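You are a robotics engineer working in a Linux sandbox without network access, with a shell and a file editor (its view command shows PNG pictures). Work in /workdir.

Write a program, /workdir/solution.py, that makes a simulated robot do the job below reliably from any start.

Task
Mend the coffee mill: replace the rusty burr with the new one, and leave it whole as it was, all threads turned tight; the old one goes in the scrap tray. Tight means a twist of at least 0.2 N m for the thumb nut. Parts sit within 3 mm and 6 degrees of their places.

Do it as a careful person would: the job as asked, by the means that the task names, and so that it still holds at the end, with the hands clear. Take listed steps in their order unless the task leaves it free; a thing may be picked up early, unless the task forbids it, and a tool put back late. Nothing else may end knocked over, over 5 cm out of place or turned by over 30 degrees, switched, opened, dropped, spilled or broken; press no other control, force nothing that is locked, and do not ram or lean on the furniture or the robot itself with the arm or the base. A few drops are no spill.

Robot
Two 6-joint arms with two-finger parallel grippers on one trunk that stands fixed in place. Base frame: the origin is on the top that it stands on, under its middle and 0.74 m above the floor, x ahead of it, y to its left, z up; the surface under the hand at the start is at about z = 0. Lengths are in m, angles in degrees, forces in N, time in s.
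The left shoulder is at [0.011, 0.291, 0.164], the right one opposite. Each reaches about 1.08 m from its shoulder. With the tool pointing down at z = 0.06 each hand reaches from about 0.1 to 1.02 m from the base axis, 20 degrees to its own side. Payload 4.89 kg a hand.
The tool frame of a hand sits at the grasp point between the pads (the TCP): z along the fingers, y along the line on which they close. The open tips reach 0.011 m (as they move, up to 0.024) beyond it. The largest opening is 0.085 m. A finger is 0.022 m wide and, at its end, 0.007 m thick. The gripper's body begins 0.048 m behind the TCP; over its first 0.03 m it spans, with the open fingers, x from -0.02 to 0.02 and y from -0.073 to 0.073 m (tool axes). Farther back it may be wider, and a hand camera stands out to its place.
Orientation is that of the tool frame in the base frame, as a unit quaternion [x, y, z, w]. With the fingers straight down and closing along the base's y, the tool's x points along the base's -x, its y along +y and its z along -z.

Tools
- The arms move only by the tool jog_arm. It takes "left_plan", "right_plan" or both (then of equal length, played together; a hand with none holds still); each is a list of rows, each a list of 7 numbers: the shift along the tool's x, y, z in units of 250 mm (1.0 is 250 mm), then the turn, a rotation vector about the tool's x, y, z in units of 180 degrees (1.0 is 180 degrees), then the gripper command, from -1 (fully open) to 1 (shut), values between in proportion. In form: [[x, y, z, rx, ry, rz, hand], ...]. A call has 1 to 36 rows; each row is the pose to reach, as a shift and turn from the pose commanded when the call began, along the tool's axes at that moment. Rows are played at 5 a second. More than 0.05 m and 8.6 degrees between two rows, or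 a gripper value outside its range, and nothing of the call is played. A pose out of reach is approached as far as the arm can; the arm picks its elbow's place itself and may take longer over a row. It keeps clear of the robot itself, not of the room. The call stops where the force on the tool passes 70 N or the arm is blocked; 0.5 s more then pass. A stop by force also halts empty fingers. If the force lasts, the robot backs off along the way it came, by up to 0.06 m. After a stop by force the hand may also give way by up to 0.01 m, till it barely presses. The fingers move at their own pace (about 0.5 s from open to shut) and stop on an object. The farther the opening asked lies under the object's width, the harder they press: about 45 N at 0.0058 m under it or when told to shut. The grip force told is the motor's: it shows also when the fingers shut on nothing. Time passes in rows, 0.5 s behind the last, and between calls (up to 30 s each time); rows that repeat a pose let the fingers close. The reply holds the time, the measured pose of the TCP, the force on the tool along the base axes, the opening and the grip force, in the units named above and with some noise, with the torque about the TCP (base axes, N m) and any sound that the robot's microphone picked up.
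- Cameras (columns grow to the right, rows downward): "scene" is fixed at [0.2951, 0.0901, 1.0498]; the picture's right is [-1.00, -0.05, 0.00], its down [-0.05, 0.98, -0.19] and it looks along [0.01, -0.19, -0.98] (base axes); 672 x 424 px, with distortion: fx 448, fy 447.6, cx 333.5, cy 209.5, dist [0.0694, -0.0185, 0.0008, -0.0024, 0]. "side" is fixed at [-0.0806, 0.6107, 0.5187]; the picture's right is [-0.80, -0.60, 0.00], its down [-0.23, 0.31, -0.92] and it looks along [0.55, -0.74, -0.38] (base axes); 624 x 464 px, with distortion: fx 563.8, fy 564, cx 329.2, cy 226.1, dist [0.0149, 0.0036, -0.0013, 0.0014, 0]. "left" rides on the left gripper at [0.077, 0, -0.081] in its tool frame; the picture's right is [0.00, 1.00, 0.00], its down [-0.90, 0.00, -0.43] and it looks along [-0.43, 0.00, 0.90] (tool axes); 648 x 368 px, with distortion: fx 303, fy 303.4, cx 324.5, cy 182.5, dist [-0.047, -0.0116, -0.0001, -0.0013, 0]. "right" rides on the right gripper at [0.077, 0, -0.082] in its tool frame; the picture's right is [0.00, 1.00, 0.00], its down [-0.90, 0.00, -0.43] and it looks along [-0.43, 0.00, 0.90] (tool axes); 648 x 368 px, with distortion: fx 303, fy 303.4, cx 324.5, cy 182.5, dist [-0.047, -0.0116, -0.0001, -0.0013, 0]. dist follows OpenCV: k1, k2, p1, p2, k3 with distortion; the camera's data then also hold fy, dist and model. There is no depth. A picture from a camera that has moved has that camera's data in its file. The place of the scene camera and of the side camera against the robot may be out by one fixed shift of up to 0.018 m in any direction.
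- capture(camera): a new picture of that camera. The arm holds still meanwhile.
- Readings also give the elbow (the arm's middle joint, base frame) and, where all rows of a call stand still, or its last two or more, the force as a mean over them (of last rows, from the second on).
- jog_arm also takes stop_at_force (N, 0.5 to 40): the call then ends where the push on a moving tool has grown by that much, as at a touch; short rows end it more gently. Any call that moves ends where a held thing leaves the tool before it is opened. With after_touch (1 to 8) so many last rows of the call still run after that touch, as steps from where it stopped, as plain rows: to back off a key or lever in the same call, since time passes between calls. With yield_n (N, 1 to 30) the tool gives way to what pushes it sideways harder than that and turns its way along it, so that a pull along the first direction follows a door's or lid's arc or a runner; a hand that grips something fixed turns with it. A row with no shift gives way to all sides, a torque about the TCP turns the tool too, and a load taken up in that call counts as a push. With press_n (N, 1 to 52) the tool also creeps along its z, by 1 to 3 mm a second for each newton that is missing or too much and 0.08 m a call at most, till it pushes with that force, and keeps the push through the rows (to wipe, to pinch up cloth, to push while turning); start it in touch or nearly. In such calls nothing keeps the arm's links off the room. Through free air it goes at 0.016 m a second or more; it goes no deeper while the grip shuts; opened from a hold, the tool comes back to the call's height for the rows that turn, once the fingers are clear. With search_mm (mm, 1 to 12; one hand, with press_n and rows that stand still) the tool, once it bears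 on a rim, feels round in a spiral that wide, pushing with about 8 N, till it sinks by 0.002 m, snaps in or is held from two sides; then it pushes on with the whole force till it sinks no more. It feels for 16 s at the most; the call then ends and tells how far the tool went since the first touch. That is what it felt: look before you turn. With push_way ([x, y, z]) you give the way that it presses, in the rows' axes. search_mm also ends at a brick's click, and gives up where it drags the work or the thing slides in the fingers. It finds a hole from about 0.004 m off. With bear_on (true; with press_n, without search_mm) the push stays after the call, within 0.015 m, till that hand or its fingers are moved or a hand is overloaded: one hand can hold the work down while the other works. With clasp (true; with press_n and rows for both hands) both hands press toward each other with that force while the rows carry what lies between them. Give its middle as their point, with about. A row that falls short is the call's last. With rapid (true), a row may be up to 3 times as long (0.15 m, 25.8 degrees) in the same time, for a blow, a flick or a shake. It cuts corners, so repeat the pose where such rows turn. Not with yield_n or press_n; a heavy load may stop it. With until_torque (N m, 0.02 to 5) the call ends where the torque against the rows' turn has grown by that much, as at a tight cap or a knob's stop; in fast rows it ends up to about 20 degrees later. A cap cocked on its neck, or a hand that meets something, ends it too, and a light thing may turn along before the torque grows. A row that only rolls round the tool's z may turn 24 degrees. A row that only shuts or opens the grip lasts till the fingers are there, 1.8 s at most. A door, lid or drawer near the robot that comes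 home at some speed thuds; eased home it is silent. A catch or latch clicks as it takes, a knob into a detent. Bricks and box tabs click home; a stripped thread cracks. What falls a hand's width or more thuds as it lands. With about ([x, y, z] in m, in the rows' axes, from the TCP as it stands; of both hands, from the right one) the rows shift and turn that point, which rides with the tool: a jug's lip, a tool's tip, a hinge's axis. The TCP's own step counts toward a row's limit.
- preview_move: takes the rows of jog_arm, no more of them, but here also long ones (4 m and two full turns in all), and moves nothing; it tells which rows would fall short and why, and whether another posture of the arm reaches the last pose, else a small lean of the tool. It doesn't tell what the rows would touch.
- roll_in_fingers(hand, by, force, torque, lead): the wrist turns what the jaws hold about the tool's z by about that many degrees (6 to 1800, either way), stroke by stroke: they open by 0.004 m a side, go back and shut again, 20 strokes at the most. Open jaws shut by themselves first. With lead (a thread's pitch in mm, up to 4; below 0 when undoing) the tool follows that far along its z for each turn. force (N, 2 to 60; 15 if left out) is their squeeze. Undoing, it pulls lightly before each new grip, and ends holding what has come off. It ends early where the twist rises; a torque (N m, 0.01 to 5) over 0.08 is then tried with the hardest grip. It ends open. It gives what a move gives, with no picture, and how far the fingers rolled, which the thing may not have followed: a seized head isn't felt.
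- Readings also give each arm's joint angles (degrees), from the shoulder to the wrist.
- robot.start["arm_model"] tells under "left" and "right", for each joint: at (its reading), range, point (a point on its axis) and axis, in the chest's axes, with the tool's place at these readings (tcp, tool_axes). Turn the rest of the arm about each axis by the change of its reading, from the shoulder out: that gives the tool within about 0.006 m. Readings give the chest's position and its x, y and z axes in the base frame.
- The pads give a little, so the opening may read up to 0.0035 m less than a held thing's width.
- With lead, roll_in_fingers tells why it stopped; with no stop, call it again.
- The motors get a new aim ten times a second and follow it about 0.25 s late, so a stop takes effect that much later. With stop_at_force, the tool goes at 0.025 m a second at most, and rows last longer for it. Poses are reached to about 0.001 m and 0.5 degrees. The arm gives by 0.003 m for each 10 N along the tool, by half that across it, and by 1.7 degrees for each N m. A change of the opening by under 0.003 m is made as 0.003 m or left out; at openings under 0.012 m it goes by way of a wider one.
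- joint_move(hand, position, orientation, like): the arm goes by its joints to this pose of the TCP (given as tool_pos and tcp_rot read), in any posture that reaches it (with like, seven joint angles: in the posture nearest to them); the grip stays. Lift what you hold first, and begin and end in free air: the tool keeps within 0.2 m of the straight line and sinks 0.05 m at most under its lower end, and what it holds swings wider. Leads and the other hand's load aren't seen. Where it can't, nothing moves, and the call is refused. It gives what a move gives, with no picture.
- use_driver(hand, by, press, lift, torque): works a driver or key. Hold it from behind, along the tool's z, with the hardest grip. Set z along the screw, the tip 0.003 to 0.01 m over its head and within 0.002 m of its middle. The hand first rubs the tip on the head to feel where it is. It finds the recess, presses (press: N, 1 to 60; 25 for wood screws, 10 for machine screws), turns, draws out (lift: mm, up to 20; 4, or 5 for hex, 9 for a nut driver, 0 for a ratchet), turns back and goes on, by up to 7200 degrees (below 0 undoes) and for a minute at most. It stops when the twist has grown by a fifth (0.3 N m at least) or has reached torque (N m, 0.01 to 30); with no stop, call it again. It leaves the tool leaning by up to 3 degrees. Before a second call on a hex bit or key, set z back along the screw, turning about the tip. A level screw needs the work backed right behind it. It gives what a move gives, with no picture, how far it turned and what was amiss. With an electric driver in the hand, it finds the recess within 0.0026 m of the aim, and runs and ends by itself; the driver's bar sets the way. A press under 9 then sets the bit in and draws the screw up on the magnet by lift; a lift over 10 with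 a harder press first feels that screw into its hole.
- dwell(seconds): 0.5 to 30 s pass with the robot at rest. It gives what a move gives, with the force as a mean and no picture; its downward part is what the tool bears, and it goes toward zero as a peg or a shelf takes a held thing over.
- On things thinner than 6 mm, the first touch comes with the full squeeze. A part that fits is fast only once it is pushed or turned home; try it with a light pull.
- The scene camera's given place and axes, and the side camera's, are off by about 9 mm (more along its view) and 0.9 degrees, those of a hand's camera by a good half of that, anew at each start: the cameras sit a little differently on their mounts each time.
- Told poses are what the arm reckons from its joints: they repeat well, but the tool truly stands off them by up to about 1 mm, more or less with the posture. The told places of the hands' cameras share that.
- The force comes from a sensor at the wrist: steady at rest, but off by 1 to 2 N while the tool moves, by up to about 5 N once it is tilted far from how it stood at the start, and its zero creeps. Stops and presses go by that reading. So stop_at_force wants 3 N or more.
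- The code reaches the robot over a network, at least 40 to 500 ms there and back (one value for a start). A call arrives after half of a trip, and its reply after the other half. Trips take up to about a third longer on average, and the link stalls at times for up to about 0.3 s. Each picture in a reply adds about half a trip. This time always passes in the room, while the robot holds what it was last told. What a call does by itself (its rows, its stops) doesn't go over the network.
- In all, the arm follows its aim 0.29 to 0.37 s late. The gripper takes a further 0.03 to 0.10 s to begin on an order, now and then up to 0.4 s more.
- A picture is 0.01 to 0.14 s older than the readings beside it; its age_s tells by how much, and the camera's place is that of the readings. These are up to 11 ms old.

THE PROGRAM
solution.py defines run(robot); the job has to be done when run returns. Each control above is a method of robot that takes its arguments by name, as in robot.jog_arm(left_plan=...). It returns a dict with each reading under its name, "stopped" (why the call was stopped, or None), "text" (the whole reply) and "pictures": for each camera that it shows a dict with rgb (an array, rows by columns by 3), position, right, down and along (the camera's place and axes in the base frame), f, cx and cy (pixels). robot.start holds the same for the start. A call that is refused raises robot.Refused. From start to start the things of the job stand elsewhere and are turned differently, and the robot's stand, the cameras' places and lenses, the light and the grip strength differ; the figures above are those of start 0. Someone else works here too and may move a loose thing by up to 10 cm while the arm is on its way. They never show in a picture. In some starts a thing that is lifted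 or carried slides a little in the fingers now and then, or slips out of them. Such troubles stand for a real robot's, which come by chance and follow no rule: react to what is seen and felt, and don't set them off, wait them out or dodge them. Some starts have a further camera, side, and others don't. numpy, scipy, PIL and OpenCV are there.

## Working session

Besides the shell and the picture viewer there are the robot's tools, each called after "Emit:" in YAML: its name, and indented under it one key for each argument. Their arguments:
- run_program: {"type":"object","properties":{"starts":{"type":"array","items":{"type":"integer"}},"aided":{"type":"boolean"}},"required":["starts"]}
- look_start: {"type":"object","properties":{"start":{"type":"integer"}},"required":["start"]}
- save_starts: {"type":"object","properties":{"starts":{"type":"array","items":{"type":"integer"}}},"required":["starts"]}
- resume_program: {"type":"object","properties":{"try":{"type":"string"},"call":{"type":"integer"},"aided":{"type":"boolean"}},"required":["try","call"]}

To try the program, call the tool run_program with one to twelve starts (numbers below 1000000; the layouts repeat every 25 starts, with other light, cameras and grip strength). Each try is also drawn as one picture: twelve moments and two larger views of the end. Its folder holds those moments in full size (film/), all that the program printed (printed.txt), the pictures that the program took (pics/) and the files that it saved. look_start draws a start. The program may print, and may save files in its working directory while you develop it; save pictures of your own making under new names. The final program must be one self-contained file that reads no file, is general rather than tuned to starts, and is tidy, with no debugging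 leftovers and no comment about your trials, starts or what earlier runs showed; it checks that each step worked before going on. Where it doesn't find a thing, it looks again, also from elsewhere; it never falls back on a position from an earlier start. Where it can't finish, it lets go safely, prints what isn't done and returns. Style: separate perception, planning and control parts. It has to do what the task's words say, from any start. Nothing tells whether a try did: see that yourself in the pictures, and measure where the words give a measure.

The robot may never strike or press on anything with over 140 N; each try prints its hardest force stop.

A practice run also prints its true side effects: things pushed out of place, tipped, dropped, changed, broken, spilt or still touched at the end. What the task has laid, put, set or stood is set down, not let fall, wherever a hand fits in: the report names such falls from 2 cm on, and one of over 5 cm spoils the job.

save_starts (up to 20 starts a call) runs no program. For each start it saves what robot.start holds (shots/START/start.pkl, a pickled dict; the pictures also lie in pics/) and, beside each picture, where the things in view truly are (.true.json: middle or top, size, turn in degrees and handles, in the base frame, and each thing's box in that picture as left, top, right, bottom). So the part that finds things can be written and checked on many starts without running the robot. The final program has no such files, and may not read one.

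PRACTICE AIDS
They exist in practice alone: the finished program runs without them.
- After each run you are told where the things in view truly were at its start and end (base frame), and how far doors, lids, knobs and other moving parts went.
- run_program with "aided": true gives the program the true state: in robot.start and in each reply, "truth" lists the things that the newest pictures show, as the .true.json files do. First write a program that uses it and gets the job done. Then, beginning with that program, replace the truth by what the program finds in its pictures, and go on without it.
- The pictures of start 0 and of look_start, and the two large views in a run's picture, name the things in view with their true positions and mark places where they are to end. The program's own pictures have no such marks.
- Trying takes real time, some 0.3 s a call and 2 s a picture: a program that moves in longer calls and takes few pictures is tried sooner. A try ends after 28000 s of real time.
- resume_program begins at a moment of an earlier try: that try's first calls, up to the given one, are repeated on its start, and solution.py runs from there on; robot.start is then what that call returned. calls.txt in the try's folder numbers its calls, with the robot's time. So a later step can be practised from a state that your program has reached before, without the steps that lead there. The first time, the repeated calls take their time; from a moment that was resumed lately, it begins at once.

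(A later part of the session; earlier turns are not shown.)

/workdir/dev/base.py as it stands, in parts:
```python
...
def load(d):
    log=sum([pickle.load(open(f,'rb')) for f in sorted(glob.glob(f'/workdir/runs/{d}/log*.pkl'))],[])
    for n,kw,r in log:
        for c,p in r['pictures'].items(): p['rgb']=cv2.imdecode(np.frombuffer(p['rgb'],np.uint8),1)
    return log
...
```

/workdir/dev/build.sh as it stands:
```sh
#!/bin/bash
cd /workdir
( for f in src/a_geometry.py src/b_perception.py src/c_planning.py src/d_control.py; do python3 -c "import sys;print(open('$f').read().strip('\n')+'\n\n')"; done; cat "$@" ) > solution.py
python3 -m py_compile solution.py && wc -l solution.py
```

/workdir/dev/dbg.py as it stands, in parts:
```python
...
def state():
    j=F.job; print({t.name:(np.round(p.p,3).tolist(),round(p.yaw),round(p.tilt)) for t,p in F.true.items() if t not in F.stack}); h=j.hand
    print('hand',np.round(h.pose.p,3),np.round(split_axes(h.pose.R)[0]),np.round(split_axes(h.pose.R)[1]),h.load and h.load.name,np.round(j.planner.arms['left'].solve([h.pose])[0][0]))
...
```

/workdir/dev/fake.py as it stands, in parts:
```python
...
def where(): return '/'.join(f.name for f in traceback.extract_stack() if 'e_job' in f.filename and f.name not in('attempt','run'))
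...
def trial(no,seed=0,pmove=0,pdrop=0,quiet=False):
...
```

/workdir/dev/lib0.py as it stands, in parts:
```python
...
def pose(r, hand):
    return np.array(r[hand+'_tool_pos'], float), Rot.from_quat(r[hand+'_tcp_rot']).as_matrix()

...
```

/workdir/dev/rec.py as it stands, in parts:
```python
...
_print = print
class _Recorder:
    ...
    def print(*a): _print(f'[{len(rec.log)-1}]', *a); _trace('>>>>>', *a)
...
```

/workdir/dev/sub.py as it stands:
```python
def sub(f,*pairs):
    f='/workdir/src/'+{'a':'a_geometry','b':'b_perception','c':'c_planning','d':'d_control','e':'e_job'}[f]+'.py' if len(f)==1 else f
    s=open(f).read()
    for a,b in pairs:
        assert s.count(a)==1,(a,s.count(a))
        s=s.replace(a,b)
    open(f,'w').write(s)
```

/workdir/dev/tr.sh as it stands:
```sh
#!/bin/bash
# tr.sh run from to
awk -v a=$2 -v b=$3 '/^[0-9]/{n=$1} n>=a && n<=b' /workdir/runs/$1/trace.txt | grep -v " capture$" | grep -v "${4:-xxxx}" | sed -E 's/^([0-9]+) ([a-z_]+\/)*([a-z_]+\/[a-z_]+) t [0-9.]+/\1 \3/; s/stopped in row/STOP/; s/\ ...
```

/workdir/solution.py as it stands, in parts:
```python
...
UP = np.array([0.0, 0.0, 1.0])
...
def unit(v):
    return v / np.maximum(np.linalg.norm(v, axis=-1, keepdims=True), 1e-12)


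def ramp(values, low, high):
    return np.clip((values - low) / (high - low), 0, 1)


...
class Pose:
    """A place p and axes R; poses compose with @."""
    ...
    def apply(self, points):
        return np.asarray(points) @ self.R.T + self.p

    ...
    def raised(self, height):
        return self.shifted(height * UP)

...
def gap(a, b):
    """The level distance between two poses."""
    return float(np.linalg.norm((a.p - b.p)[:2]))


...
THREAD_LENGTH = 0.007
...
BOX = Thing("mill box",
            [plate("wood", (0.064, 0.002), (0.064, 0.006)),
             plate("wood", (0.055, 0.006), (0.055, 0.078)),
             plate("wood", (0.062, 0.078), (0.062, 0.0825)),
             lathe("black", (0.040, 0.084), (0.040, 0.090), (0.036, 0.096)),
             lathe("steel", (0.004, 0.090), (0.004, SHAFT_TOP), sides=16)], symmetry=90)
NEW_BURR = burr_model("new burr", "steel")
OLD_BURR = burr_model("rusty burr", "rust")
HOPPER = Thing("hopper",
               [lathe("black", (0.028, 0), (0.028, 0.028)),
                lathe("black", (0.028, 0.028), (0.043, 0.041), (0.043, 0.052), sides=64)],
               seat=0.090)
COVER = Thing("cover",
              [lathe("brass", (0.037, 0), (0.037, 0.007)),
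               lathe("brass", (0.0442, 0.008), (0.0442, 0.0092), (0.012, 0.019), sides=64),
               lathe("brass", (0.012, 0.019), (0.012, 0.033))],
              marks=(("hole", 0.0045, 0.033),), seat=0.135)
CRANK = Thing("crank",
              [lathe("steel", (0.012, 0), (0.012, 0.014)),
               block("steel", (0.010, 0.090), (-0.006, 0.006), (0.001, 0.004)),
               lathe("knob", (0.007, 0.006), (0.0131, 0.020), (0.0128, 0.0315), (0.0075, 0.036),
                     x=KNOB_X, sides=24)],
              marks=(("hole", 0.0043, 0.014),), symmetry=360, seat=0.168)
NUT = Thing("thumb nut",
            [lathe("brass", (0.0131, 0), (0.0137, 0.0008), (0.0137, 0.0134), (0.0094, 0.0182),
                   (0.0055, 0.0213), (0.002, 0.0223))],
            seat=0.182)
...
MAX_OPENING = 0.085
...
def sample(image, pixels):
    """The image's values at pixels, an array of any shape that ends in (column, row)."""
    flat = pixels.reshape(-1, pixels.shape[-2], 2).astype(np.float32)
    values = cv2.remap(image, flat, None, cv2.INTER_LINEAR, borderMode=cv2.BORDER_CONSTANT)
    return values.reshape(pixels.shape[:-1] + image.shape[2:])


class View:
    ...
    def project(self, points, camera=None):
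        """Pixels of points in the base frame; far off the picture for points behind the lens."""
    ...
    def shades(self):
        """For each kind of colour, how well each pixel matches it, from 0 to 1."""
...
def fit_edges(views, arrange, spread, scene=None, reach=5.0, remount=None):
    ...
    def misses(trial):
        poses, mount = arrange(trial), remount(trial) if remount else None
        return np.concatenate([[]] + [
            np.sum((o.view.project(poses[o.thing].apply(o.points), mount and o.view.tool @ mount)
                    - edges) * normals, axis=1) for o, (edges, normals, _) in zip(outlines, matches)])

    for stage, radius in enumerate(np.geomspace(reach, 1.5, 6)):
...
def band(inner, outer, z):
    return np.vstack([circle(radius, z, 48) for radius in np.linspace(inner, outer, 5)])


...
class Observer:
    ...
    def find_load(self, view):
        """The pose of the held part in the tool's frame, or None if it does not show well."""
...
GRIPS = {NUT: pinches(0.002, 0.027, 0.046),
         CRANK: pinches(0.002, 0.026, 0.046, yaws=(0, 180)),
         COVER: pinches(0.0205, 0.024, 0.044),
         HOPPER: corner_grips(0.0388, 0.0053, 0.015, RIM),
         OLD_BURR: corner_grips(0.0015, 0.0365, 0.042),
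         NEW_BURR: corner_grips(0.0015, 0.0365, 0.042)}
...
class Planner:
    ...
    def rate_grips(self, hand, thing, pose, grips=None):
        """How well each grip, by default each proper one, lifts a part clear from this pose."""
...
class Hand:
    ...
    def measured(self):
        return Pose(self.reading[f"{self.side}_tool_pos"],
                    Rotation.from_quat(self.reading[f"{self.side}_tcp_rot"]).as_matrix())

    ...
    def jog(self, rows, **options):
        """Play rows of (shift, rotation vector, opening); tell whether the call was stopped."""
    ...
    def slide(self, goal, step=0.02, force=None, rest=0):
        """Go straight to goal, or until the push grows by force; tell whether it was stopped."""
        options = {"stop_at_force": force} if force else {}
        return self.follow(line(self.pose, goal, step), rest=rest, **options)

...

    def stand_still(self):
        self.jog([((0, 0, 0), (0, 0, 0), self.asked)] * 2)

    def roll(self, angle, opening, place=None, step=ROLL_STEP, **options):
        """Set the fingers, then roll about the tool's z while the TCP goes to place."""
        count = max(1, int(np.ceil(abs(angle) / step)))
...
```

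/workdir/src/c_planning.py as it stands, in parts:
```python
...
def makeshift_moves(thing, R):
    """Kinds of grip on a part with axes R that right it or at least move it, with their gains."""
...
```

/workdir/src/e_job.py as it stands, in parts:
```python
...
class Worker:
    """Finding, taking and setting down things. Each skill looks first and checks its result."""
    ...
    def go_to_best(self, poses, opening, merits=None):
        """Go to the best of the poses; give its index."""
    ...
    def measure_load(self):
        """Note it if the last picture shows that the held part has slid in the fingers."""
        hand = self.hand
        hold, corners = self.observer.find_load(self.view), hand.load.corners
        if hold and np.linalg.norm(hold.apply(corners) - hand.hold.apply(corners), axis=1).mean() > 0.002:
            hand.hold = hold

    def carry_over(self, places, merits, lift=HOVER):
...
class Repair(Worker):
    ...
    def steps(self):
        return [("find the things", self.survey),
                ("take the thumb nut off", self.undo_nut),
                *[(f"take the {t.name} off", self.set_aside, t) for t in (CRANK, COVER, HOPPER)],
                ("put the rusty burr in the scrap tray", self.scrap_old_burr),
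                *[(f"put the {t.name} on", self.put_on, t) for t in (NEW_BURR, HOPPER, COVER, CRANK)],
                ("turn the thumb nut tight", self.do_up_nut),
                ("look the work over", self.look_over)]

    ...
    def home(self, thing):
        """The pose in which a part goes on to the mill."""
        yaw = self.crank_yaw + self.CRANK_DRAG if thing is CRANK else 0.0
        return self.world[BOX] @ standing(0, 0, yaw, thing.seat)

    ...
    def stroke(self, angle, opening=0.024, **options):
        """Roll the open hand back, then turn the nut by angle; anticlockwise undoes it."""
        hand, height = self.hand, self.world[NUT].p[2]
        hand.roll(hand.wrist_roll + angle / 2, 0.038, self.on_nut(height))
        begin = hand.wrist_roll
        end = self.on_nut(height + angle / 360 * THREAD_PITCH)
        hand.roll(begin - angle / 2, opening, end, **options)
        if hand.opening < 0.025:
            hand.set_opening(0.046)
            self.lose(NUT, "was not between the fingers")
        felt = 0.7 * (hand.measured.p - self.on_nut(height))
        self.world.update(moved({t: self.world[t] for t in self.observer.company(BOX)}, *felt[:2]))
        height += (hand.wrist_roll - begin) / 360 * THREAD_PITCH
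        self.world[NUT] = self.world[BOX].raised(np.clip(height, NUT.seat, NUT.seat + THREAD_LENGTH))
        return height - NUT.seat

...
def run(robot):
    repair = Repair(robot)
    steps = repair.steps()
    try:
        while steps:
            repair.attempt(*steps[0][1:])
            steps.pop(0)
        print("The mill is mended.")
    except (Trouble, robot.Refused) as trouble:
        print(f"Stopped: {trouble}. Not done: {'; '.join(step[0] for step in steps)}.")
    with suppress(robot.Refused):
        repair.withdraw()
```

```bash
cd /workdir; dev/tr.sh 017_start102 184 212 | cut -c1-200; python3 - <<'E'
import pickle,glob
L=[]
for f in sorted(glob.glob('/workdir/runs/017_start102/log*.pkl')): L+=pickle.load(open(f,'rb'))
for i in range(194,209):
    n,kw,r=L[i]
    if n=='jog_arm': print(i,r['left_ft_torque'],r['left_joint angles'][-1],r['left_gripper_width'],r['left_grasp_force'])
E
ls runs/017_start102 | head -30; cat runs/017_start102/printed.txt | head -50
```

```text
184 stroke/roll l [0.3165, -0.0855, 0.2122] F [1.3, -5.5, 0.0] Tz 0.03 w 0.026 g 7.3
185 stroke/roll l [0.3166, -0.0846, 0.2126] F [-0.1, 0.2, -0.2] Tz -0.01 w 0.0375 g 0.0
186 stroke/roll l [0.3156, -0.085, 0.2111] F [-4.2, -1.6, 0.6] Tz 0.02 w 0.026 g 7.0
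187 stroke/roll l [0.3164, -0.0847, 0.2108] F [0.0, 0.3, 0.0] Tz -0.01 w 0.0375 g 0.1
188 stroke/roll l [0.3163, -0.0854, 0.2096] F [-1.2, -3.6, -0.5] Tz 0.02 w 0.026 g 7.2
189 stroke/roll l [0.3163, -0.0849, 0.2096] F [-0.1, 0.3, -0.1] Tz 0.0 w 0.0375 g 0.1
190 stroke/roll l [0.3163, -0.0856, 0.2085] F [-0.7, -0.4, 0.1] Tz 0.03 w 0.026 g 7.2
191 stroke/roll l [0.3164, -0.0851, 0.2084] F [0.0, 0.3, -0.3] Tz 0.0 w 0.0375 g 0.0
192 stroke/roll l [0.316, -0.0852, 0.2074] F [-0.3, -0.1, -0.1] Tz 0.03 w 0.026 g 7.0
193 stroke/roll l [0.3159, -0.0851, 0.2072] F [-0.2, 0.4, -0.4] Tz 0.0 w 0.0375 g 0.0
194 stroke/roll l [0.3158, -0.085, 0.2061] F [0.8, 0.4, 0.3] Tz 0.06 w 0.0265 g 12.5 STOP 16 (left hand): the torque grew by the amount asked; the commanded pose is now t
195 tighten_nut/roll l [0.3157, -0.0848, 0.2077] F [0.0, 0.3, -0.4] Tz 0.0 w 0.038 g 0.0
196 tighten_nut/stand_still l [0.3157, -0.0848, 0.2075] F [0.0, 0.4, -0.2] Tz -0.01 w 0.038 g 0.1
197 tighten_nut/set_opening l [0.3158, -0.0848, 0.2077] F [0.2, 0.5, 0.3] Tz 0.0 w 0.028 g 36.0
198 tighten_nut/roll l [0.3158, -0.0848, 0.2077] F [0.0, 0.1, 0.1] Tz 0.26 w 0.028 g 36.0
199 tighten_nut/roll l [0.3158, -0.0848, 0.2077] F [0.0, 0.4, 0.2] Tz 0.29 w 0.028 g 36.1
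200 tighten_nut/roll l [0.3158, -0.0848, 0.2076] F [-0.1, 0.4, -0.4] Tz 0.3 w 0.028 g 35.6
201 tighten_nut/roll l [0.3158, -0.0848, 0.2076] F [-0.2, 0.2, 0.0] Tz 0.22 w 0.028 g 35.7
202 tighten_nut/roll l [0.3158, -0.0848, 0.2076] F [-0.3, 0.5, 0.0] Tz 0.17 w 0.0275 g 36.2
203 tighten_nut/roll l [0.3158, -0.0848, 0.2076] F [0.2, 0.6, -0.1] Tz 0.09 w 0.0272 g 35.4
204 tighten_nut/roll l [0.3159, -0.0846, 0.2076] F [-0.2, 0.3, -0.1] Tz 0.0 w 0.0267 g 35.6
205 tighten_nut/roll l [0.3159, -0.0846, 0.2076] F [0.0, 0.5, -0.1] Tz -0.08 w 0.0265 g 36.2
206 tighten_nut/roll l [0.3159, -0.0846, 0.2076] F [-0.2, 0.2, 0.1] Tz 0.36 w 0.0255 g 36.2
207 leave_nut/set_opening l [0.3158, -0.0846, 0.2076] F [0.0, 0.3, -0.4] Tz -0.01 w 0.046 g 0.1
208 leave_nut/slide l [0.316, -0.0849, 0.2576] F [-0.2, 0.3, -0.5] Tz -0.01 w 0.0465 g 0.1
  crank True u0.87 [0.3155, -0.0845, 0.168] y-108.4 t0.0 ERR [-1.2, 0.8, 0.5] y0.6 truetilt 0
  find crank True u0.00 [0.3155, -0.0845, 0.0] y-20.2 t0.0 ERR [-0.5, 1.5, 0.0] y-0.2 truetilt 0
210 look_over/hunt/shows/<genexpr>/look_round/go_to_best t 448.4 l [0.0813, 0.2253, 0.3606] F [-0.2, 0.0, -0.4] Tz 0.0 w 0.0853 g 0.1
>>>>> Trying again: the arm was stopped on its way.
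211 look_over/hunt/shows/<genexpr>/look_round/go_to_best t 449.8 l [0.0935, 0.2342, 0.3606] F [-0.3, 0.1, -0.3] Tz 0.0 w 0.0853 g 0.1
  find mill box True u0.97 [0.3162, -0.0857, 0.0] y-20.4 t0.0 ERR [0.2, 0.3, 0.0] y-0.4 truetilt 0
  find rusty burr True u0.99 [0.2091, 0.2323, 0.004] y-74.9 t0.0 ERR [-0.9, 1.3, -0.0] y-0.0 truetilt 0
  find scrap tray True u0.99 [0.2087, 0.2312, -0.0] y-90.1 t0.0 ERR [-1.3, 1.2, -0.0] y-0.1 truetilt 0
  find rusty burr True u0.99 [0.2091, 0.2322, 0.004] y-74.9 t0.0 ERR [-0.9, 1.2, -0.0] y-0.0 truetilt 0
>>>>> The mill is mended.
194 [-0.07, 0.12, 0.06] -117.1 0.0265 12.5
195 [-0.04, 0.01, 0.0] 2.3 0.038 0.0
196 [-0.06, 0.01, -0.01] 2.1 0.038 0.1
197 [-0.04, -0.02, 0.0] 2.1 0.028 36.0
198 [-0.03, 0.01, 0.26] -1.5 0.028 36.0
199 [-0.05, 0.01, 0.29] -5.2 0.028 36.1
200 [-0.04, 0.0, 0.3] -9.4 0.028 35.6
201 [-0.03, -0.02, 0.22] -13.3 0.028 35.7
202 [-0.04, -0.03, 0.17] -17.3 0.0275 36.2
203 [-0.07, 0.02, 0.09] -21.7 0.0272 35.4
204 [0.0, -0.1, 0.0] -25.9 0.0267 35.6
205 [-0.05, -0.05, -0.08] -29.9 0.0265 36.2
206 [-0.02, -0.02, 0.36] -33.1 0.0255 36.2
207 [-0.04, 0.01, -0.01] -33.7 0.046 0.1
208 [-0.04, -0.02, -0.01] -33.7 0.0465 0.1
calls.txt
film
film.png
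log00.pkl
log01.pkl
log02.pkl
log03.pkl
log04.pkl
log05.pkl
pics
printed.txt
solution.py
trace.txt
[210] Trying again: the arm was stopped on its way.
[212] The mill is mended.
```

```bash
cd /workdir; cat dev/sub.py; python3 - <<'E'
exec(open('/workdir/dev/sub.py').read())
sub('d',('''    def stand_still(self):
        self.jog([((0, 0, 0), (0, 0, 0), self.asked)] * 2)
''','''    def stand_still(self):
        """Let the free hand come to rest, and go on from where it truly is."""
        self.jog([((0, 0, 0), (0, 0, 0), self.asked)] * 2)
        self.pose = self.measured
'''))
E
dev/build.sh src/e_job.py; awk 'length>100' solution.py | wc -l; awk 'length>104' solution.py; python3 -m pyflakes solution.py 2>&1 | head; nproc; time python3 dev/fake.py "range(0,25)" "[0]" 0 0 q 2>&1 | tail -30
```

```text
def sub(f,*pairs):
    f='/workdir/src/'+{'a':'a_geometry','b':'b_perception','c':'c_planning','d':'d_control','e':'e_job'}[f]+'.py' if len(f)==1 else f
    s=open(f).read()
    for a,b in pairs:
        assert s.count(a)==1,(a,s.count(a))
        s=s.replace(a,b)
    open(f,'w').write(s)
2074 solution.py
18
        half = np.array([[x, corner - y, z], [x, y - corner, z], [x - corner, y, z], [corner - x, y, z]])
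        if hold and np.linalg.norm(hold.apply(corners) - hand.hold.apply(corners), axis=1).mean() > 0.002:
            gaps = {t: gap(self.world[t], self.world[thing]) for t in GRIPS.keys() - {thing, *self.stack}}
python3.13: No module named pyflakes
2
25 of 25
real	2m58.709s
user	4m16.001s
sys	0m18.581s
```

```bash
cd /workdir; for f in src/*.py; do awk -v f=$f 'length>100{print f":"NR": "$0}' $f; done; python3 - <<'E'
import ast,re,collections
s=open('/workdir/solution.py').read(); t=ast.parse(s)
names=set()
for n in ast.walk(t):
    if isinstance(n,(ast.FunctionDef,ast.ClassDef)): names.add(n.name)
    if isinstance(n,ast.Name) and isinstance(n.ctx,ast.Store): names.add(n.id)
    if isinstance(n,ast.Attribute) and isinstance(n.ctx,ast.Store): names.add(n.attr)
    if isinstance(n,ast.arg): names.add(n.arg)
used=collections.Counter()
for n in ast.walk(t):
    if isinstance(n,ast.Name) and isinstance(n.ctx,ast.Load): used[n.id]+=1
    if isinstance(n,ast.Attribute) and isinstance(n.ctx,ast.Load): used[n.attr]+=1
print([n for n in names if not used[n]])
for f in ast.walk(t):
    if isinstance(f,ast.FunctionDef):
        st={n.id for n in ast.walk(f) if isinstance(n,ast.Name) and isinstance(n.ctx,ast.Store)}|{a.arg for a in f.args.args}
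        ld={n.id for n in ast.walk(f) if isinstance(n,ast.Name) and isinstance(n.ctx,ast.Load)}
        if st-ld-{'_','self'}: print(f.name,st-ld-{'_','self'})
E
```

```text
src/a_geometry.py:167:         half = np.array([[x, corner - y, z], [x, y - corner, z], [x - corner, y, z], [corner - x, y, z]])
src/b_perception.py:190:         """The share of the whole outline that two views both show; a lone straight edge counts 0."""
src/b_perception.py:212:                     - edges) * normals, axis=1) for o, (edges, normals, _) in zip(outlines, matches)])
src/b_perception.py:293:     OLD_BURR: [("rust", True, band(0.007, 0.014, 0.02)), ("rust", False, band(0.027, 0.033, 0.012))],
src/b_perception.py:324:         return sum(sample(np.dstack([shades[shade] * clear, clear]), view.project(self.grid + z * UP))
src/b_perception.py:458:             pattern = [(shade, True, band(0, inner, z)), (shade, False, band(outer, outer + 0.008, z))]
src/b_perception.py:517:         x, y, *shift = np.linalg.lstsq(np.vstack(rows), np.ravel([a.p for a in sightings] + [0 * UP]),
src/c_planning.py:411:         """Poses in which a part can be set down from a grip and taken up again, and their merits."""
src/c_planning.py:428:             next_time = np.repeat([self.rate_grips(hand, thing, a).max() for a in spots], len(turns))
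src/c_planning.py:440:             merits *= [0.2 if gap(a, bad) < 0.02 and np.sum(a.R * bad.R) > 2.5 else 1 for a in poses]
src/c_planning.py:473:             merits *= ramp(np.linalg.norm(unit(places - point) - unit(eye - point), axis=1), 0, 0.65)
src/e_job.py:212:         if hold and np.linalg.norm(hold.apply(corners) - hand.hold.apply(corners), axis=1).mean() > 0.002:
src/e_job.py:288:             gaps = {t: gap(self.world[t], self.world[thing]) for t in GRIPS.keys() - {thing, *self.stack}}
src/e_job.py:349:                 *[(f"put the {t.name} on", self.put_on, t) for t in (NEW_BURR, HOPPER, COVER, CRANK)],
src/e_job.py:376:             self.go_to_best([Pose(self.world[BOX].p + height * UP - back * R[:, 0], R)], MAX_OPENING)
src/e_job.py:515:         self.world[NUT] = self.world[BOX].raised(np.clip(height, NUT.seat, NUT.seat + THREAD_LENGTH))
src/e_job.py:522:         if not hand.slide(before.raised(0.005), 0.0015, force=8) and hand.measured.p[2] > low + 0.0035:
src/e_job.py:572:             if self.stroke(-2 * self.SWING, until_torque=0.12) < 0.001 and self.hand.reading["stopped"]:
['__post_init__', '__matmul__', 'run', '_']
```

```bash
cd /workdir; python3 - <<'E'
exec(open('/workdir/dev/sub.py').read())
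sub('a',('''        half = np.array([[x, corner - y, z], [x, y - corner, z], [x - corner, y, z], [corner - x, y, z]])
''','''        half = np.array([[x, corner - y, z], [x, y - corner, z],
                         [x - corner, y, z], [corner - x, y, z]])
'''))
sub('b',('"""The share of the whole outline that two views both show; a lone straight edge counts 0."""','"""The share of the whole outline that two views show; a lone straight edge counts 0."""'),
('''        return np.concatenate([[]] + [
            np.sum((o.view.project(poses[o.thing].apply(o.points), mount and o.view.tool @ mount)
                    - edges) * normals, axis=1) for o, (edges, normals, _) in zip(outlines, matches)])
''','''        pixels = [o.view.project(poses[o.thing].apply(o.points), mount and o.view.tool @ mount)
                  for o in outlines]
        return np.concatenate([[]] + [np.sum((here - edges) * normals, axis=1)
                                      for here, (edges, normals, _) in zip(pixels, matches)])
'''),
('''    OLD_BURR: [("rust", True, band(0.007, 0.014, 0.02)), ("rust", False, band(0.027, 0.033, 0.012))],
''','''    OLD_BURR: [("rust", True, band(0.007, 0.014, 0.02)),
               ("rust", False, band(0.027, 0.033, 0.012))],
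'''),
('''        return sum(sample(np.dstack([shades[shade] * clear, clear]), view.project(self.grid + z * UP))
''','''        points = self.grid + z * UP
        return sum(sample(np.dstack([shades[shade] * clear, clear]), view.project(points))
'''),
('''            pattern = [(shade, True, band(0, inner, z)), (shade, False, band(outer, outer + 0.008, z))]
''','''            pattern = [(shade, True, band(0, inner, z)),
                       (shade, False, band(outer, outer + 0.008, z))]
'''),
('''        x, y, *shift = np.linalg.lstsq(np.vstack(rows), np.ravel([a.p for a in sightings] + [0 * UP]),
                                       rcond=None)[0]
''','''        places = np.ravel([pose.p for pose in sightings] + [np.zeros(3)])
        x, y, *shift = np.linalg.lstsq(np.vstack(rows), places, rcond=None)[0]
'''))
sub('c',('"""Poses in which a part can be set down from a grip and taken up again, and their merits."""','"""Poses in which a part can be set down from a grip and taken up again, with merits."""'),
('''            next_time = np.repeat([self.rate_grips(hand, thing, a).max() for a in spots], len(turns))
''','''            next_time = np.repeat([self.rate_grips(hand, thing, spot).max() for spot in spots],
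                                  len(turns))
'''),
('''            merits *= [0.2 if gap(a, bad) < 0.02 and np.sum(a.R * bad.R) > 2.5 else 1 for a in poses]
''','''            alike = [gap(a, bad) < 0.02 and np.sum(a.R * bad.R) > 2.5 for a in poses]
            merits *= np.where(alike, 0.2, 1.0)
'''),
('''            merits *= ramp(np.linalg.norm(unit(places - point) - unit(eye - point), axis=1), 0, 0.65)
''','''            parallax = np.linalg.norm(unit(places - point) - unit(eye - point), axis=1)
            merits *= ramp(parallax, 0, 0.65)
'''))
sub('e',('''        hold, corners = self.observer.find_load(self.view), hand.load.corners
        if hold and np.linalg.norm(hold.apply(corners) - hand.hold.apply(corners), axis=1).mean() > 0.002:
            hand.hold = hold
''','''        hold, corners = self.observer.find_load(self.view) or hand.hold, hand.load.corners
        if np.linalg.norm(hold.apply(corners) - hand.hold.apply(corners), axis=1).mean() > 0.002:
            hand.hold = hold
'''),
('''            gaps = {t: gap(self.world[t], self.world[thing]) for t in GRIPS.keys() - {thing, *self.stack}}
''','''            loose = GRIPS.keys() - {thing, *self.stack}
            gaps = {t: gap(self.world[t], self.world[thing]) for t in loose}
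'''),
('''        return [("find the things", self.survey),
                ("take the thumb nut off", self.undo_nut),
                *[(f"take the {t.name} off", self.set_aside, t) for t in (CRANK, COVER, HOPPER)],
                ("put the rusty burr in the scrap tray", self.scrap_old_burr),
                *[(f"put the {t.name} on", self.put_on, t) for t in (NEW_BURR, HOPPER, COVER, CRANK)],
''','''        upper = (HOPPER, COVER, CRANK)
        return [("find the things", self.survey),
                ("take the thumb nut off", self.undo_nut),
                *[(f"take the {t.name} off", self.set_aside, t) for t in reversed(upper)],
                ("put the rusty burr in the scrap tray", self.scrap_old_burr),
                *[(f"put the {t.name} on", self.put_on, t) for t in (NEW_BURR, *upper)],
'''),
('''            self.go_to_best([Pose(self.world[BOX].p + height * UP - back * R[:, 0], R)], MAX_OPENING)
''','''            place = self.world[BOX].p + height * UP - back * R[:, 0]
            self.go_to_best([Pose(place, R)], MAX_OPENING)
'''),
('''        self.world[NUT] = self.world[BOX].raised(np.clip(height, NUT.seat, NUT.seat + THREAD_LENGTH))
''','''        self.world[NUT] = self.home(NUT).raised(np.clip(height - NUT.seat, 0, THREAD_LENGTH))
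'''),
('''        if not hand.slide(before.raised(0.005), 0.0015, force=8) and hand.measured.p[2] > low + 0.0035:
''','''        held_back = hand.slide(before.raised(0.005), 0.0015, force=8)
        if not held_back and hand.measured.p[2] > low + 0.0035:
'''),
('''            if self.stroke(-2 * self.SWING, until_torque=0.12) < 0.001 and self.hand.reading["stopped"]:
''','''            over_seat = self.stroke(-2 * self.SWING, until_torque=0.12)
            if over_seat < 0.001 and self.hand.reading["stopped"]:
'''),
('''        """Roll the open hand back, then turn the nut by angle; anticlockwise undoes it."""
''','''        """Roll the open hand back, then turn the nut by angle; give its height over its seat."""
'''),
('''    except (Trouble, robot.Refused) as trouble:''','''    except Exception as trouble:'''))
E
dev/build.sh src/e_job.py; awk 'length>100' solution.py | wc -l; python3 dev/fake.py "range(0,25,4)" "[1]" 0.02 0.02 q 2>&1 | tail -10; dev/build.sh src/e_job.py dev/rec.py
```

```text
2087 solution.py
0
8 801 OK calls 327 pics 123 rows 3110 36s least (-0.0086, 'put_on/bring_over_shaft/fetch/free_and_take/take/pick/reach_round/go_to_best') ['~the new burr slipped from the fingers.', 'drop new burr [ 0.24 -0.25  0.09] t0', '~the new burr slipped from the fingers.', 'drop hopper [ 0.22 -0.14  0.  ] t0', '~the hopper slipped from the fingers.', 'drop hopper [ 0.24 -0.25  0.09] t0', '~the hopper slipped from the fingers.', 'The mill is mended.']
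20 2001 FAIL the crank cannot be brought into a proper grip @attempt/put_on/bring_over_shaft/fetch calls 412 pics 158 rows 3334 90s least (0.0125, 'scrap_old_burr/leave/let_go') ['move crank [0.47 0.32]', '~the crank has moved.', 'drop crank [0.15 0.02 0.02] t102', '~the crank slipped from the fingers.', 'drop crank [ 0.22 -0.05  0.02] t102', '~the crank slipped from the fingers.', 'move crank [0.23 0.08]', 'Stopped: the crank cannot be brought into a proper grip. Not done: put']
6 of 7
2171 solution.py
```

```bash
cd /workdir; cat dev/fake.py; cat dev/dbg.py
```

```text
"""Offline stand-in for the robot: kinematics, crude contacts, true-state perception."""
exec(open('/workdir/dev/base.py').read())
import traceback
run=_run
_blank=np.zeros((368,648,3),np.float32)
def _vinit(self,picture,tool,mount,opening):
    self.picture,self.tool,self.mount,self.load,self.fingers,self.colour=picture,tool,mount,{},finger_model(opening),_blank
View.__init__=_vinit
def visible(views,thing,share=0.3):
    T=F.true
    if thing not in T: return False
    pts=T[thing].apply(thing.corners[::3])
    comp=F.company(thing)
    return any(v.sees(pts,{**{t:p for t,p in T.items() if t not in comp and t is not TRAY},**v.load},0).mean()>share for v in views)
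def _find(self,views,thing,least=0.45):
    comp=self.company(thing); lead=comp[0]
    if lead not in F.true or F.true[lead].tilt>5: return False
    if not any(visible(views,t,0.3 if least<0.6 else 0.5) for t in comp if t not in (OLD_BURR,NEW_BURR) or t is lead): return False
    e=F.rng.normal(0,0.0005,3)*[1,1,0]
    for t in comp:
        if t in F.true: self.world[t]=level(F.true[t]).shifted(e)
    return True
def _fallen(self,views,thing,least):
    if sum(visible([v],thing,0.5) for v in views)<2: return False
    self.world[thing]=F.true[thing]; return True
def _onshaft(self,views,thing):
    if thing in F.stack: self.stack.append(thing); self.world[thing]=F.true[thing]; return True
    return False
Observer.find=_find; Observer.find_fallen=_fallen; Observer.find_on_shaft=_onshaft
Observer.sight_mill=lambda s,v: F.true[BOX] if gap(F.true[BOX],s.world[BOX])<0.02 else None
Observer.calibrate=lambda s,v,si: v[0].mount
Observer.find_load=lambda s,v: F.hold
_rr=Worker.grip_pose
def _gp(self,thing,grip): F.aim=(thing,grip); return _rr(self,thing,grip)
Worker.grip_pose=_gp
def rest_pose(thing,rng,mode=None):
    opts={NEW_BURR:(0,90,118,118,180),OLD_BURR:(0,90,118,90,180),NUT:(0,90,90,135),HOPPER:(0,180,70,70),COVER:(0,144,144,180),CRANK:(0,)}[thing]
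    tilt=rng.choice(opts) if mode is None else mode
    R=turn(z=rng.uniform(0,360))@(turn(y=float(tilt)) if thing is not CRANK else turn(x=float(rng.choice((0,102,-102)))))
    return thing.resting(R,thing.corners.mean(0))
class Fake:
    class Refused(Exception): pass
    def __init__(s,no,seed,pmove,pdrop):
        s.start=pickle.load(open(f'/workdir/shots/{no}/start.pkl','rb')); s.rng=np.random.default_rng(seed); s.pmove,s.pdrop=pmove,pdrop
        T=start_truth(no); s.true={t:standing(*T[t].p[:2],T[t].yaw) for t in (BOX,NEW_BURR,TRAY,LEAFLET)}
        for t in STACK: s.true[t]=s.true[BOX].raised(t.seat)
        s.stack=list(STACK); s.pose={k:toolpose(s.start,k) for k in ('left','right')}; s.w=0.085; s.held=s.hold=None; s.aim=None
        s.kin={k:Kinematics(s.start,k) for k in s.pose}; s.mount=s.pose['left'].inverse()@camera_pose(s.start['pictures']['left'])
        s.calls=s.rows=s.pics=0; s.drag=1; s.twist=0; s.events=[]; s.threaded=True; s.least=(1,'')
    def company(s,t): return [BOX,*s.stack] if t is BOX or t in s.stack else [t]
    def free(s,poses,room=0.01):
        for t,P in poses.items():
            pts=P.apply(np.vstack([so.points for so in t.solids]))
            if pts[:,0].min()<0.03 or any(np.linalg.norm(pts[:,:2]-k.base[:2],axis=1).min()<0.1 for k in s.kin.values()) or np.linalg.norm(pts[:,:2],axis=1).min()<0.08: return False
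            for u,Q in s.true.items():
                if u not in poses and min(so.distance(Q.inverse().apply(pts)).min() for so in u.solids)<room: return False
        return True
    def capture(s,camera):
        s.pics+=1
        if s.aim and s.rng.random()<s.pmove:
            t=s.aim[0] if not s.held else s.rng.choice([BOX,TRAY])
            if t in s.true and s.pose['left'].p[2]-(s.true[t].p[2] if not s.held else 0.17)>0.06 and s.true[t].tilt<1 and not (t is OLD_BURR and t not in s.stack):
                for _ in range(20):
                    a=s.rng.uniform(0,6.28); d=s.rng.uniform(0.04,0.1)
                    P=moved({u:s.true[u] for u in s.company(t)},d*np.cos(a),d*np.sin(a),0,s.rng.uniform(-25,25))
                    if s.free(P,0.015): s.true.update(P); s.events.append(f'move {s.company(t)[0].name} {np.round(P[t].p[:2],2)}'); break
        c=s.pose[camera]@s.mount
        return {'pictures':{camera:dict(s.start['pictures'][camera],position=c.p,right=c.R[:,0],down=c.R[:,1],along=c.R[:,2])}}
    def support(s,P):
        t=s.held
        if gap(P,s.true[BOX])<0.004 and P.tilt<6: return t.seat+(THREAD_LENGTH if t is NUT else 0)
        return TRAY_FLOOR if gap(P,s.true[TRAY])<0.05 else 0.
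    def jog_arm(s,left_plan=None,right_plan=None,**o):
        side='left' if left_plan else 'right'; plan=np.array(left_plan or right_plan); P0=s.pose[side]; stopped=None; s.calls+=1
        assert 1<=len(plan)<=36
        prev=Pose()
        for r in plan:
            st=Pose(r[:3]*0.25,turn(*(r[3:6]*180))); d=prev.inverse()@st; rv=rotation_vector(d.R); prev=st
            if np.linalg.norm(d.p)>0.05 or np.linalg.norm(rv)>(24 if np.linalg.norm(rv[:2])<0.01 else 8.6): raise s.Refused(f'row too long {d.p} {rv}')
        path=[]
        for r in plan:
            s.rows+=1; old=s.pose[side]; P=P0@Pose(r[:3]*0.25,turn(*(r[3:6]*180)))
            if side=='left':
                ask=(1-r[6])/2*0.085
                if s.held and ask>s.w+0.0005:
                    t=s.held; Q=old@s.hold
                    if not (t is NUT and s.threaded):
                        low=Q.apply(t.corners)[:,2].min()-s.support(Q)
                        if low>0.004: s.events.append(f'!!LETFALL {t.name} {low:.3f}')
                        if Q.tilt<TILTS[t][0]+8: Q=standing(*Q.p[:2],Q.yaw,s.support(level(Q)))
                        s.true[t]=Q
                        if gap(Q,s.true[BOX])<0.004 and t not in s.stack: s.stack.append(t)
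                    s.held=None; s.twist=0
                if not s.held:
                    w0=s.w; s.w=ask
                    if s.aim and s.aim[0] in s.true:
                        t,g=s.aim; Q=s.true[t]; want=P@g.tool.inverse()
                        if ask<g.width-1e-4<w0 and np.linalg.norm(want.p-Q.p)<0.005:
                            s.held,s.hold,s.w=t,P.inverse()@Q,g.width
                            if not (t is NUT and s.threaded):
                                del s.true[t]
                                if t in s.stack: s.stack.remove(t)
                if s.aim and s.aim[1] in KNOB_GRIPS and ask<0.028: s.true.update(moved({CRANK:s.true[CRANK]},0,0,0,-rotation_vector(old.R.T@P.R)[2]))
                if s.held is NUT and not s.threaded and 'until_torque' in o and gap(old@s.hold,s.true[BOX])<0.003:
                    s.threaded=True; s.stack.append(NUT); s.true[NUT]=s.true[BOX].raised(NUT.seat+THREAD_LENGTH)
                if s.held is NUT and s.threaded:
                    a=-rotation_vector(old.R.T@P.R)[2]; z=s.true[NUT].p[2]+a/360*THREAD_PITCH
                    if z<NUT.seat:
                        if s.true[NUT].p[2]>NUT.seat+1e-6: s.true.update(moved({CRANK:s.true[CRANK]},0,0,0,-s.rng.uniform(3,7)*s.drag)); s.drag=0.1
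                        z=NUT.seat; s.twist+=0.08
                        if 'until_torque' in o: stopped='torque'
                    s.true[NUT]=s.true[BOX].raised(min(z,NUT.seat+THREAD_LENGTH+1e-4))
                    if 'stop_at_force' in o and P.p[2]>P0.p[2]+0.002:
                        if s.true[NUT].p[2]>NUT.seat+THREAD_LENGTH: s.threaded=False; s.hold=P0.inverse()@s.true.pop(NUT); s.stack.remove(NUT)
                        else: stopped='force'; P=old
                elif s.held:
                    Q=P@s.hold; low=Q.apply(s.held.corners)[:,2].min()-s.support(Q)
                    if low<-0.0005:
                        if 'stop_at_force' not in o and low<-0.003: s.events.append(f'!!RAM {s.held.name} {low:.3f}')
                        if P.p[2]<old.p[2]-1e-5: P=P.raised(-low); stopped='force'
                    elif low>0.01 and np.linalg.norm(P.p-old.p)>0.003 and s.rng.random()<s.pdrop:
                        t=s.held; s.held=None; s.w=0; stopped='left'
                        if gap(Q,s.true[BOX])<0.003 and Q.p[2]<SHAFT_TOP+0.01:
                            s.true[t]=Pose(s.true[BOX].p+UP*(t.seat+(THREAD_LENGTH+1e-4)*(t is NUT)),turn(z=Q.yaw)); s.stack.append(t); s.threaded|=t is NUT
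                        else:
                            for k in range(300):
                                R=rest_pose(t,s.rng).shifted(np.r_[Q.p[:2]+s.rng.normal(0,0.02+k*0.001,2),0])
                                if s.free({t:R},0.002): break
                            s.true[t]=R
                        s.events.append(f'drop {t.name} {np.round(s.true[t].p,2)} t{s.true[t].tilt:.0f}')
            s.pose[side]=P; path.append(P)
            if stopped: break
        if side=='left':
            J,links=s.kin[side].solve(path)
            if s.kin[side].slack(J).min()<-0.5: s.events.append('!!LIMIT '+where())
            pl=s.job.planner; keep=pl.world; pl.world=s.true
            _,links,gr,tips=pl.body(side,path,s.w); ign=s.company(s.aim[0])+[s.aim[0]] if s.aim else []
            if s.held: ign=ign+[BOX,*s.stack,TRAY]
            d=min(pl.distance(links[:,5:]).min(),pl.distance(gr,ign).min(),pl.distance(tips,ign+[TRAY]*(OLD_BURR in ign)).min()+0.002,(gr[...,2]-gr[...,3]).min()); pl.world=keep
            if d<s.least[0]: s.least=(round(float(d),4),where())
        r={'stopped':stopped,'text':'','time':0}
        for k,P in s.pose.items():
            r.update({k+'_tool_pos':P.p+s.rng.normal(0,0.0003,3),k+'_tcp_rot':Rotation.from_matrix(P.R).as_quat(),k+'_gripper_width':s.w if k=='left' else 0.085,k+'_wrist_force':[0,0,0],k+'_ft_torque':[0,0,s.twist],k+'_joint angles':s.kin[k].solve([P])[0][0]})
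        return r
def where(): return '/'.join(f.name for f in traceback.extract_stack() if 'e_job' in f.filename and f.name not in('attempt','run'))
_ri=Worker.__init__
def _init(self,robot): _ri(self,robot); robot.job=self
Worker.__init__=_init
_at=Worker.attempt
def _attempt(self,*a):
    try: return _at(self,*a)
    except Trouble as e:
        F.failure=e; F.where='/'.join(f.name for f in traceback.extract_tb(e.__traceback__) if 'src' in f.filename)
        if HALT: raise SystemError
        raise
Worker.attempt=_attempt
HALT=False
def trial(no,seed=0,pmove=0,pdrop=0,quiet=False):
    global F,print
    F=Fake(no,seed,pmove,pdrop); F.failure=None; t=time.time()
    print=lambda *a: F.events.append(' '.join(a).replace('Trying again: ','~')[:70])
    try: run(F)
    except SystemError: pass
    finally: print=_print
    ok=F.failure is None and F.stack==[NEW_BURR,HOPPER,COVER,CRANK,NUT]
    bad=not ok or any('!!' in e for e in F.events) or F.least[0]<0.001
    if bad or not quiet:
        print(no,seed,'OK' if ok else f'FAIL {F.failure} @{getattr(F,"where","")}','calls',F.calls,'pics',F.pics,'rows',F.rows,f'{time.time()-t:.0f}s','least',F.least, [e for e in F.events if bad or not e.startswith(('~','The mill'))][-8:],flush=True)
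    return ok
if __name__=='__main__':
    a=sys.argv[1:]; nos=eval(a[0]); res=[trial(n,sd+100*n,float(a[2]) if len(a)>2 else 0,float(a[3]) if len(a)>3 else 0,len(a)>4) for sd in eval(a[1] if len(a)>1 else '[0]') for n in nos]
    print(sum(res),'of',len(res))
__name__='x'
exec(open('/workdir/dev/fake.py').read())
HALT=True
def state():
    j=F.job; print({t.name:(np.round(p.p,3).tolist(),round(p.yaw),round(p.tilt)) for t,p in F.true.items() if t not in F.stack}); h=j.hand
    print('hand',np.round(h.pose.p,3),np.round(split_axes(h.pose.R)[0]),np.round(split_axes(h.pose.R)[1]),h.load and h.load.name,np.round(j.planner.arms['left'].solve([h.pose])[0][0]))
def parts(hand,poses,opening,touching=()):
    out=[]; m=np.min
    def spy(a,axis=None):
        if isinstance(a,list) and len(a)==9: out.append(np.array(a))
        return m(a,axis=axis)
    np.min=spy
    try: r,J=F.job.planner.check(hand,poses,opening,touching)
    finally: np.min=m
    return out[0].T,J
```

```bash
cd /workdir; cat > /tmp/t.py <<'E'
exec(open('/workdir/dev/dbg.py').read())
_pk=Worker.park
def pk(self):
    h=self.hand
    if h.load is CRANK:
        g=h.grip; P=h.pose@h.hold
        _print('park from',np.round(P.p,3),round(P.yaw),round(P.tilt),'proper',g in GRIPS[CRANK],'w',g.width,'rest tilt',round(g.rest.tilt),'tool in part',np.round(g.tool.p,3),np.round(g.tool.R,2).tolist())
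    _pk(self)
    if CRANK in self.world: _print('   ->',np.round(self.world[CRANK].p,3),round(self.world[CRANK].yaw),round(self.world[CRANK].tilt))
Worker.park=pk
trial(20,2001,0.02,0.02); state()
for kind in makeshift_moves(CRANK,F.true[CRANK].R): print(len(kind), max(k[0] for k in kind))
E
python3 /tmp/t.py 2>&1 | tail -40 | cut -c1-260
```

```text
park from [0.161 0.087 0.078] -35 102 proper False w 0.026 rest tilt 20 tool in part [ 0.084 -0.018  0.026] [[0.0, 1.0, 0.0], [0.09, -0.0, 1.0], [1.0, 0.0, -0.09]]
   -> [ 0.23 -0.    0.  ] 135 0
   -> [ 0.229 -0.     0.   ] 135 0
   -> [ 0.23  -0.001  0.   ] 135 0
park from [ 0.227 -0.001  0.06 ] 135 0 proper False w 0.026 rest tilt 0 tool in part [0.084 0.002 0.037] [[-0.0, -1.0, -0.0], [-1.0, 0.0, -0.09], [0.09, 0.0, -1.0]]
   -> [ 0.231 -0.001  0.   ] 135 0
park from [ 0.229 -0.002  0.06 ] 135 0 proper False w 0.026 rest tilt 0 tool in part [0.084 0.002 0.037] [[-0.0, -1.0, -0.0], [-1.0, 0.0, -0.09], [0.09, 0.0, -1.0]]
   -> [ 0.23  -0.001  0.   ] 135 0
park from [ 0.228 -0.003  0.06 ] 135 0 proper False w 0.026 rest tilt 0 tool in part [0.084 0.002 0.037] [[-0.0, -1.0, -0.0], [-1.0, 0.0, -0.09], [0.09, 0.0, -1.0]]
   -> [0.229 0.001 0.   ] 135 0
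park from [ 0.228 -0.002  0.06 ] 135 0 proper False w 0.026 rest tilt 0 tool in part [0.084 0.002 0.037] [[-0.0, -1.0, -0.0], [-1.0, 0.0, -0.09], [0.09, 0.0, -1.0]]
park from [ 0.189 -0.035  0.07 ] 75 102 proper False w 0.026 rest tilt 20 tool in part [0.084 0.015 0.035] [[0.0, 1.0, -0.0], [0.57, -0.0, -0.82], [-0.82, 0.0, -0.57]]
   -> [0.38  0.179 0.   ] 0 0
park from [0.467 0.315 0.06 ] 179 0 proper False w 0.026 rest tilt 0 tool in part [0.    0.    0.026] [[1.0, -0.0, 0.0], [-0.0, -1.0, 0.0], [0.0, 0.0, -1.0]]
   -> [ 0.201 -0.029  0.   ] 90 0
park from [ 0.2   -0.029  0.06 ] 90 0 proper False w 0.026 rest tilt 0 tool in part [0.    0.    0.026] [[1.0, -0.0, 0.0], [-0.0, -1.0, 0.0], [0.0, 0.0, -1.0]]
   -> [ 0.201 -0.03   0.   ] 90 0
park from [0.158 0.029 0.073] -46 102 proper False w 0.026 rest tilt 20 tool in part [ 0.084 -0.017  0.032] [[0.0, 1.0, 0.0], [0.42, -0.0, 0.91], [0.91, 0.0, -0.42]]
park from [ 0.222 -0.05   0.078] 101 102 proper False w 0.026 rest tilt 102 tool in part [ 0.084 -0.017  0.017] [[0.0, -1.0, 0.0], [0.42, 0.0, 0.91], [-0.91, 0.0, 0.42]]
   -> [0.44  0.18  0.019] 45 102
park from [0.434 0.186 0.077] 45 102 proper False w 0.026 rest tilt 20 tool in part [ 0.084 -0.018  0.026] [[0.0, 1.0, 0.0], [0.09, -0.0, 1.0], [1.0, 0.0, -0.09]]
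   -> [0.23 0.   0.  ] 135 0
park from [ 0.228 -0.002  0.06 ] 135 0 proper False w 0.026 rest tilt 0 tool in part [0.084 0.002 0.037] [[-0.0, -1.0, -0.0], [-1.0, 0.0, -0.09], [0.09, 0.0, -1.0]]
   -> [0.23 0.   0.  ] 135 0
park from [ 0.229 -0.002  0.06 ] 135 0 proper False w 0.026 rest tilt 0 tool in part [0.084 0.002 0.037] [[-0.0, -1.0, -0.0], [-1.0, 0.0, -0.09], [0.09, 0.0, -1.0]]
   -> [0.234 0.076 0.   ] 152 0
park from [0.234 0.065 0.058] 152 0 proper False w 0.026 rest tilt 0 tool in part [0.081 0.007 0.039] [[0.31, -0.94, 0.14], [-0.85, -0.34, -0.4], [0.42, 0.0, -0.91]]
   -> [0.35  0.059 0.   ] 180 0
park from [0.356 0.059 0.059] 180 0 proper False w 0.026 rest tilt 0 tool in part [-0.005  0.     0.028] [[0.97, -0.0, 0.26], [-0.0, -1.0, -0.0], [0.26, 0.0, -0.97]]
   -> [0.201 0.031 0.   ] 135 0
park from [0.201 0.029 0.06 ] 135 0 proper False w 0.026 rest tilt 0 tool in part [0.    0.    0.026] [[1.0, -0.0, 0.0], [-0.0, -1.0, 0.0], [0.0, 0.0, -1.0]]
   -> [0.199 0.031 0.   ] 135 0
park from [0.199 0.03  0.06 ] 135 0 proper False w 0.026 rest tilt 0 tool in part [0.    0.    0.026] [[1.0, -0.0, 0.0], [-0.0, -1.0, 0.0], [0.0, 0.0, -1.0]]
   -> [0.2  0.03 0.  ] 135 0
20 2001 FAIL the crank cannot be brought into a proper grip @attempt/put_on/bring_over_shaft/fetch calls 412 pics 158 rows 3334 72s least (0.0125, 'scrap_old_burr/leave/let_go') ['move crank [0.47 0.32]', '~the crank has moved.', 'drop crank [0.15 0.02 0.02] t
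{'mill box': ([0.269, -0.154, 0.0], -69, 0), 'scrap tray': ([0.26, 0.18, 0.0], -90, 0), 'leaflet': ([0.511, -0.101, 0.0], 2, 0), 'thumb nut': ([0.29, -0.0, 0.0], -20, 0), 'rusty burr': ([0.26, 0.179, 0.004], 105, 0), 'crank': ([0.2, 0.03, 0.0], 135, 0)}
hand [0.201 0.03  0.34 ] -45.0 [-0. -0. -0.] None [ 51. -14. 103.  89.  90.   6.]
20 1.0
160 1.0
120 0.01
```

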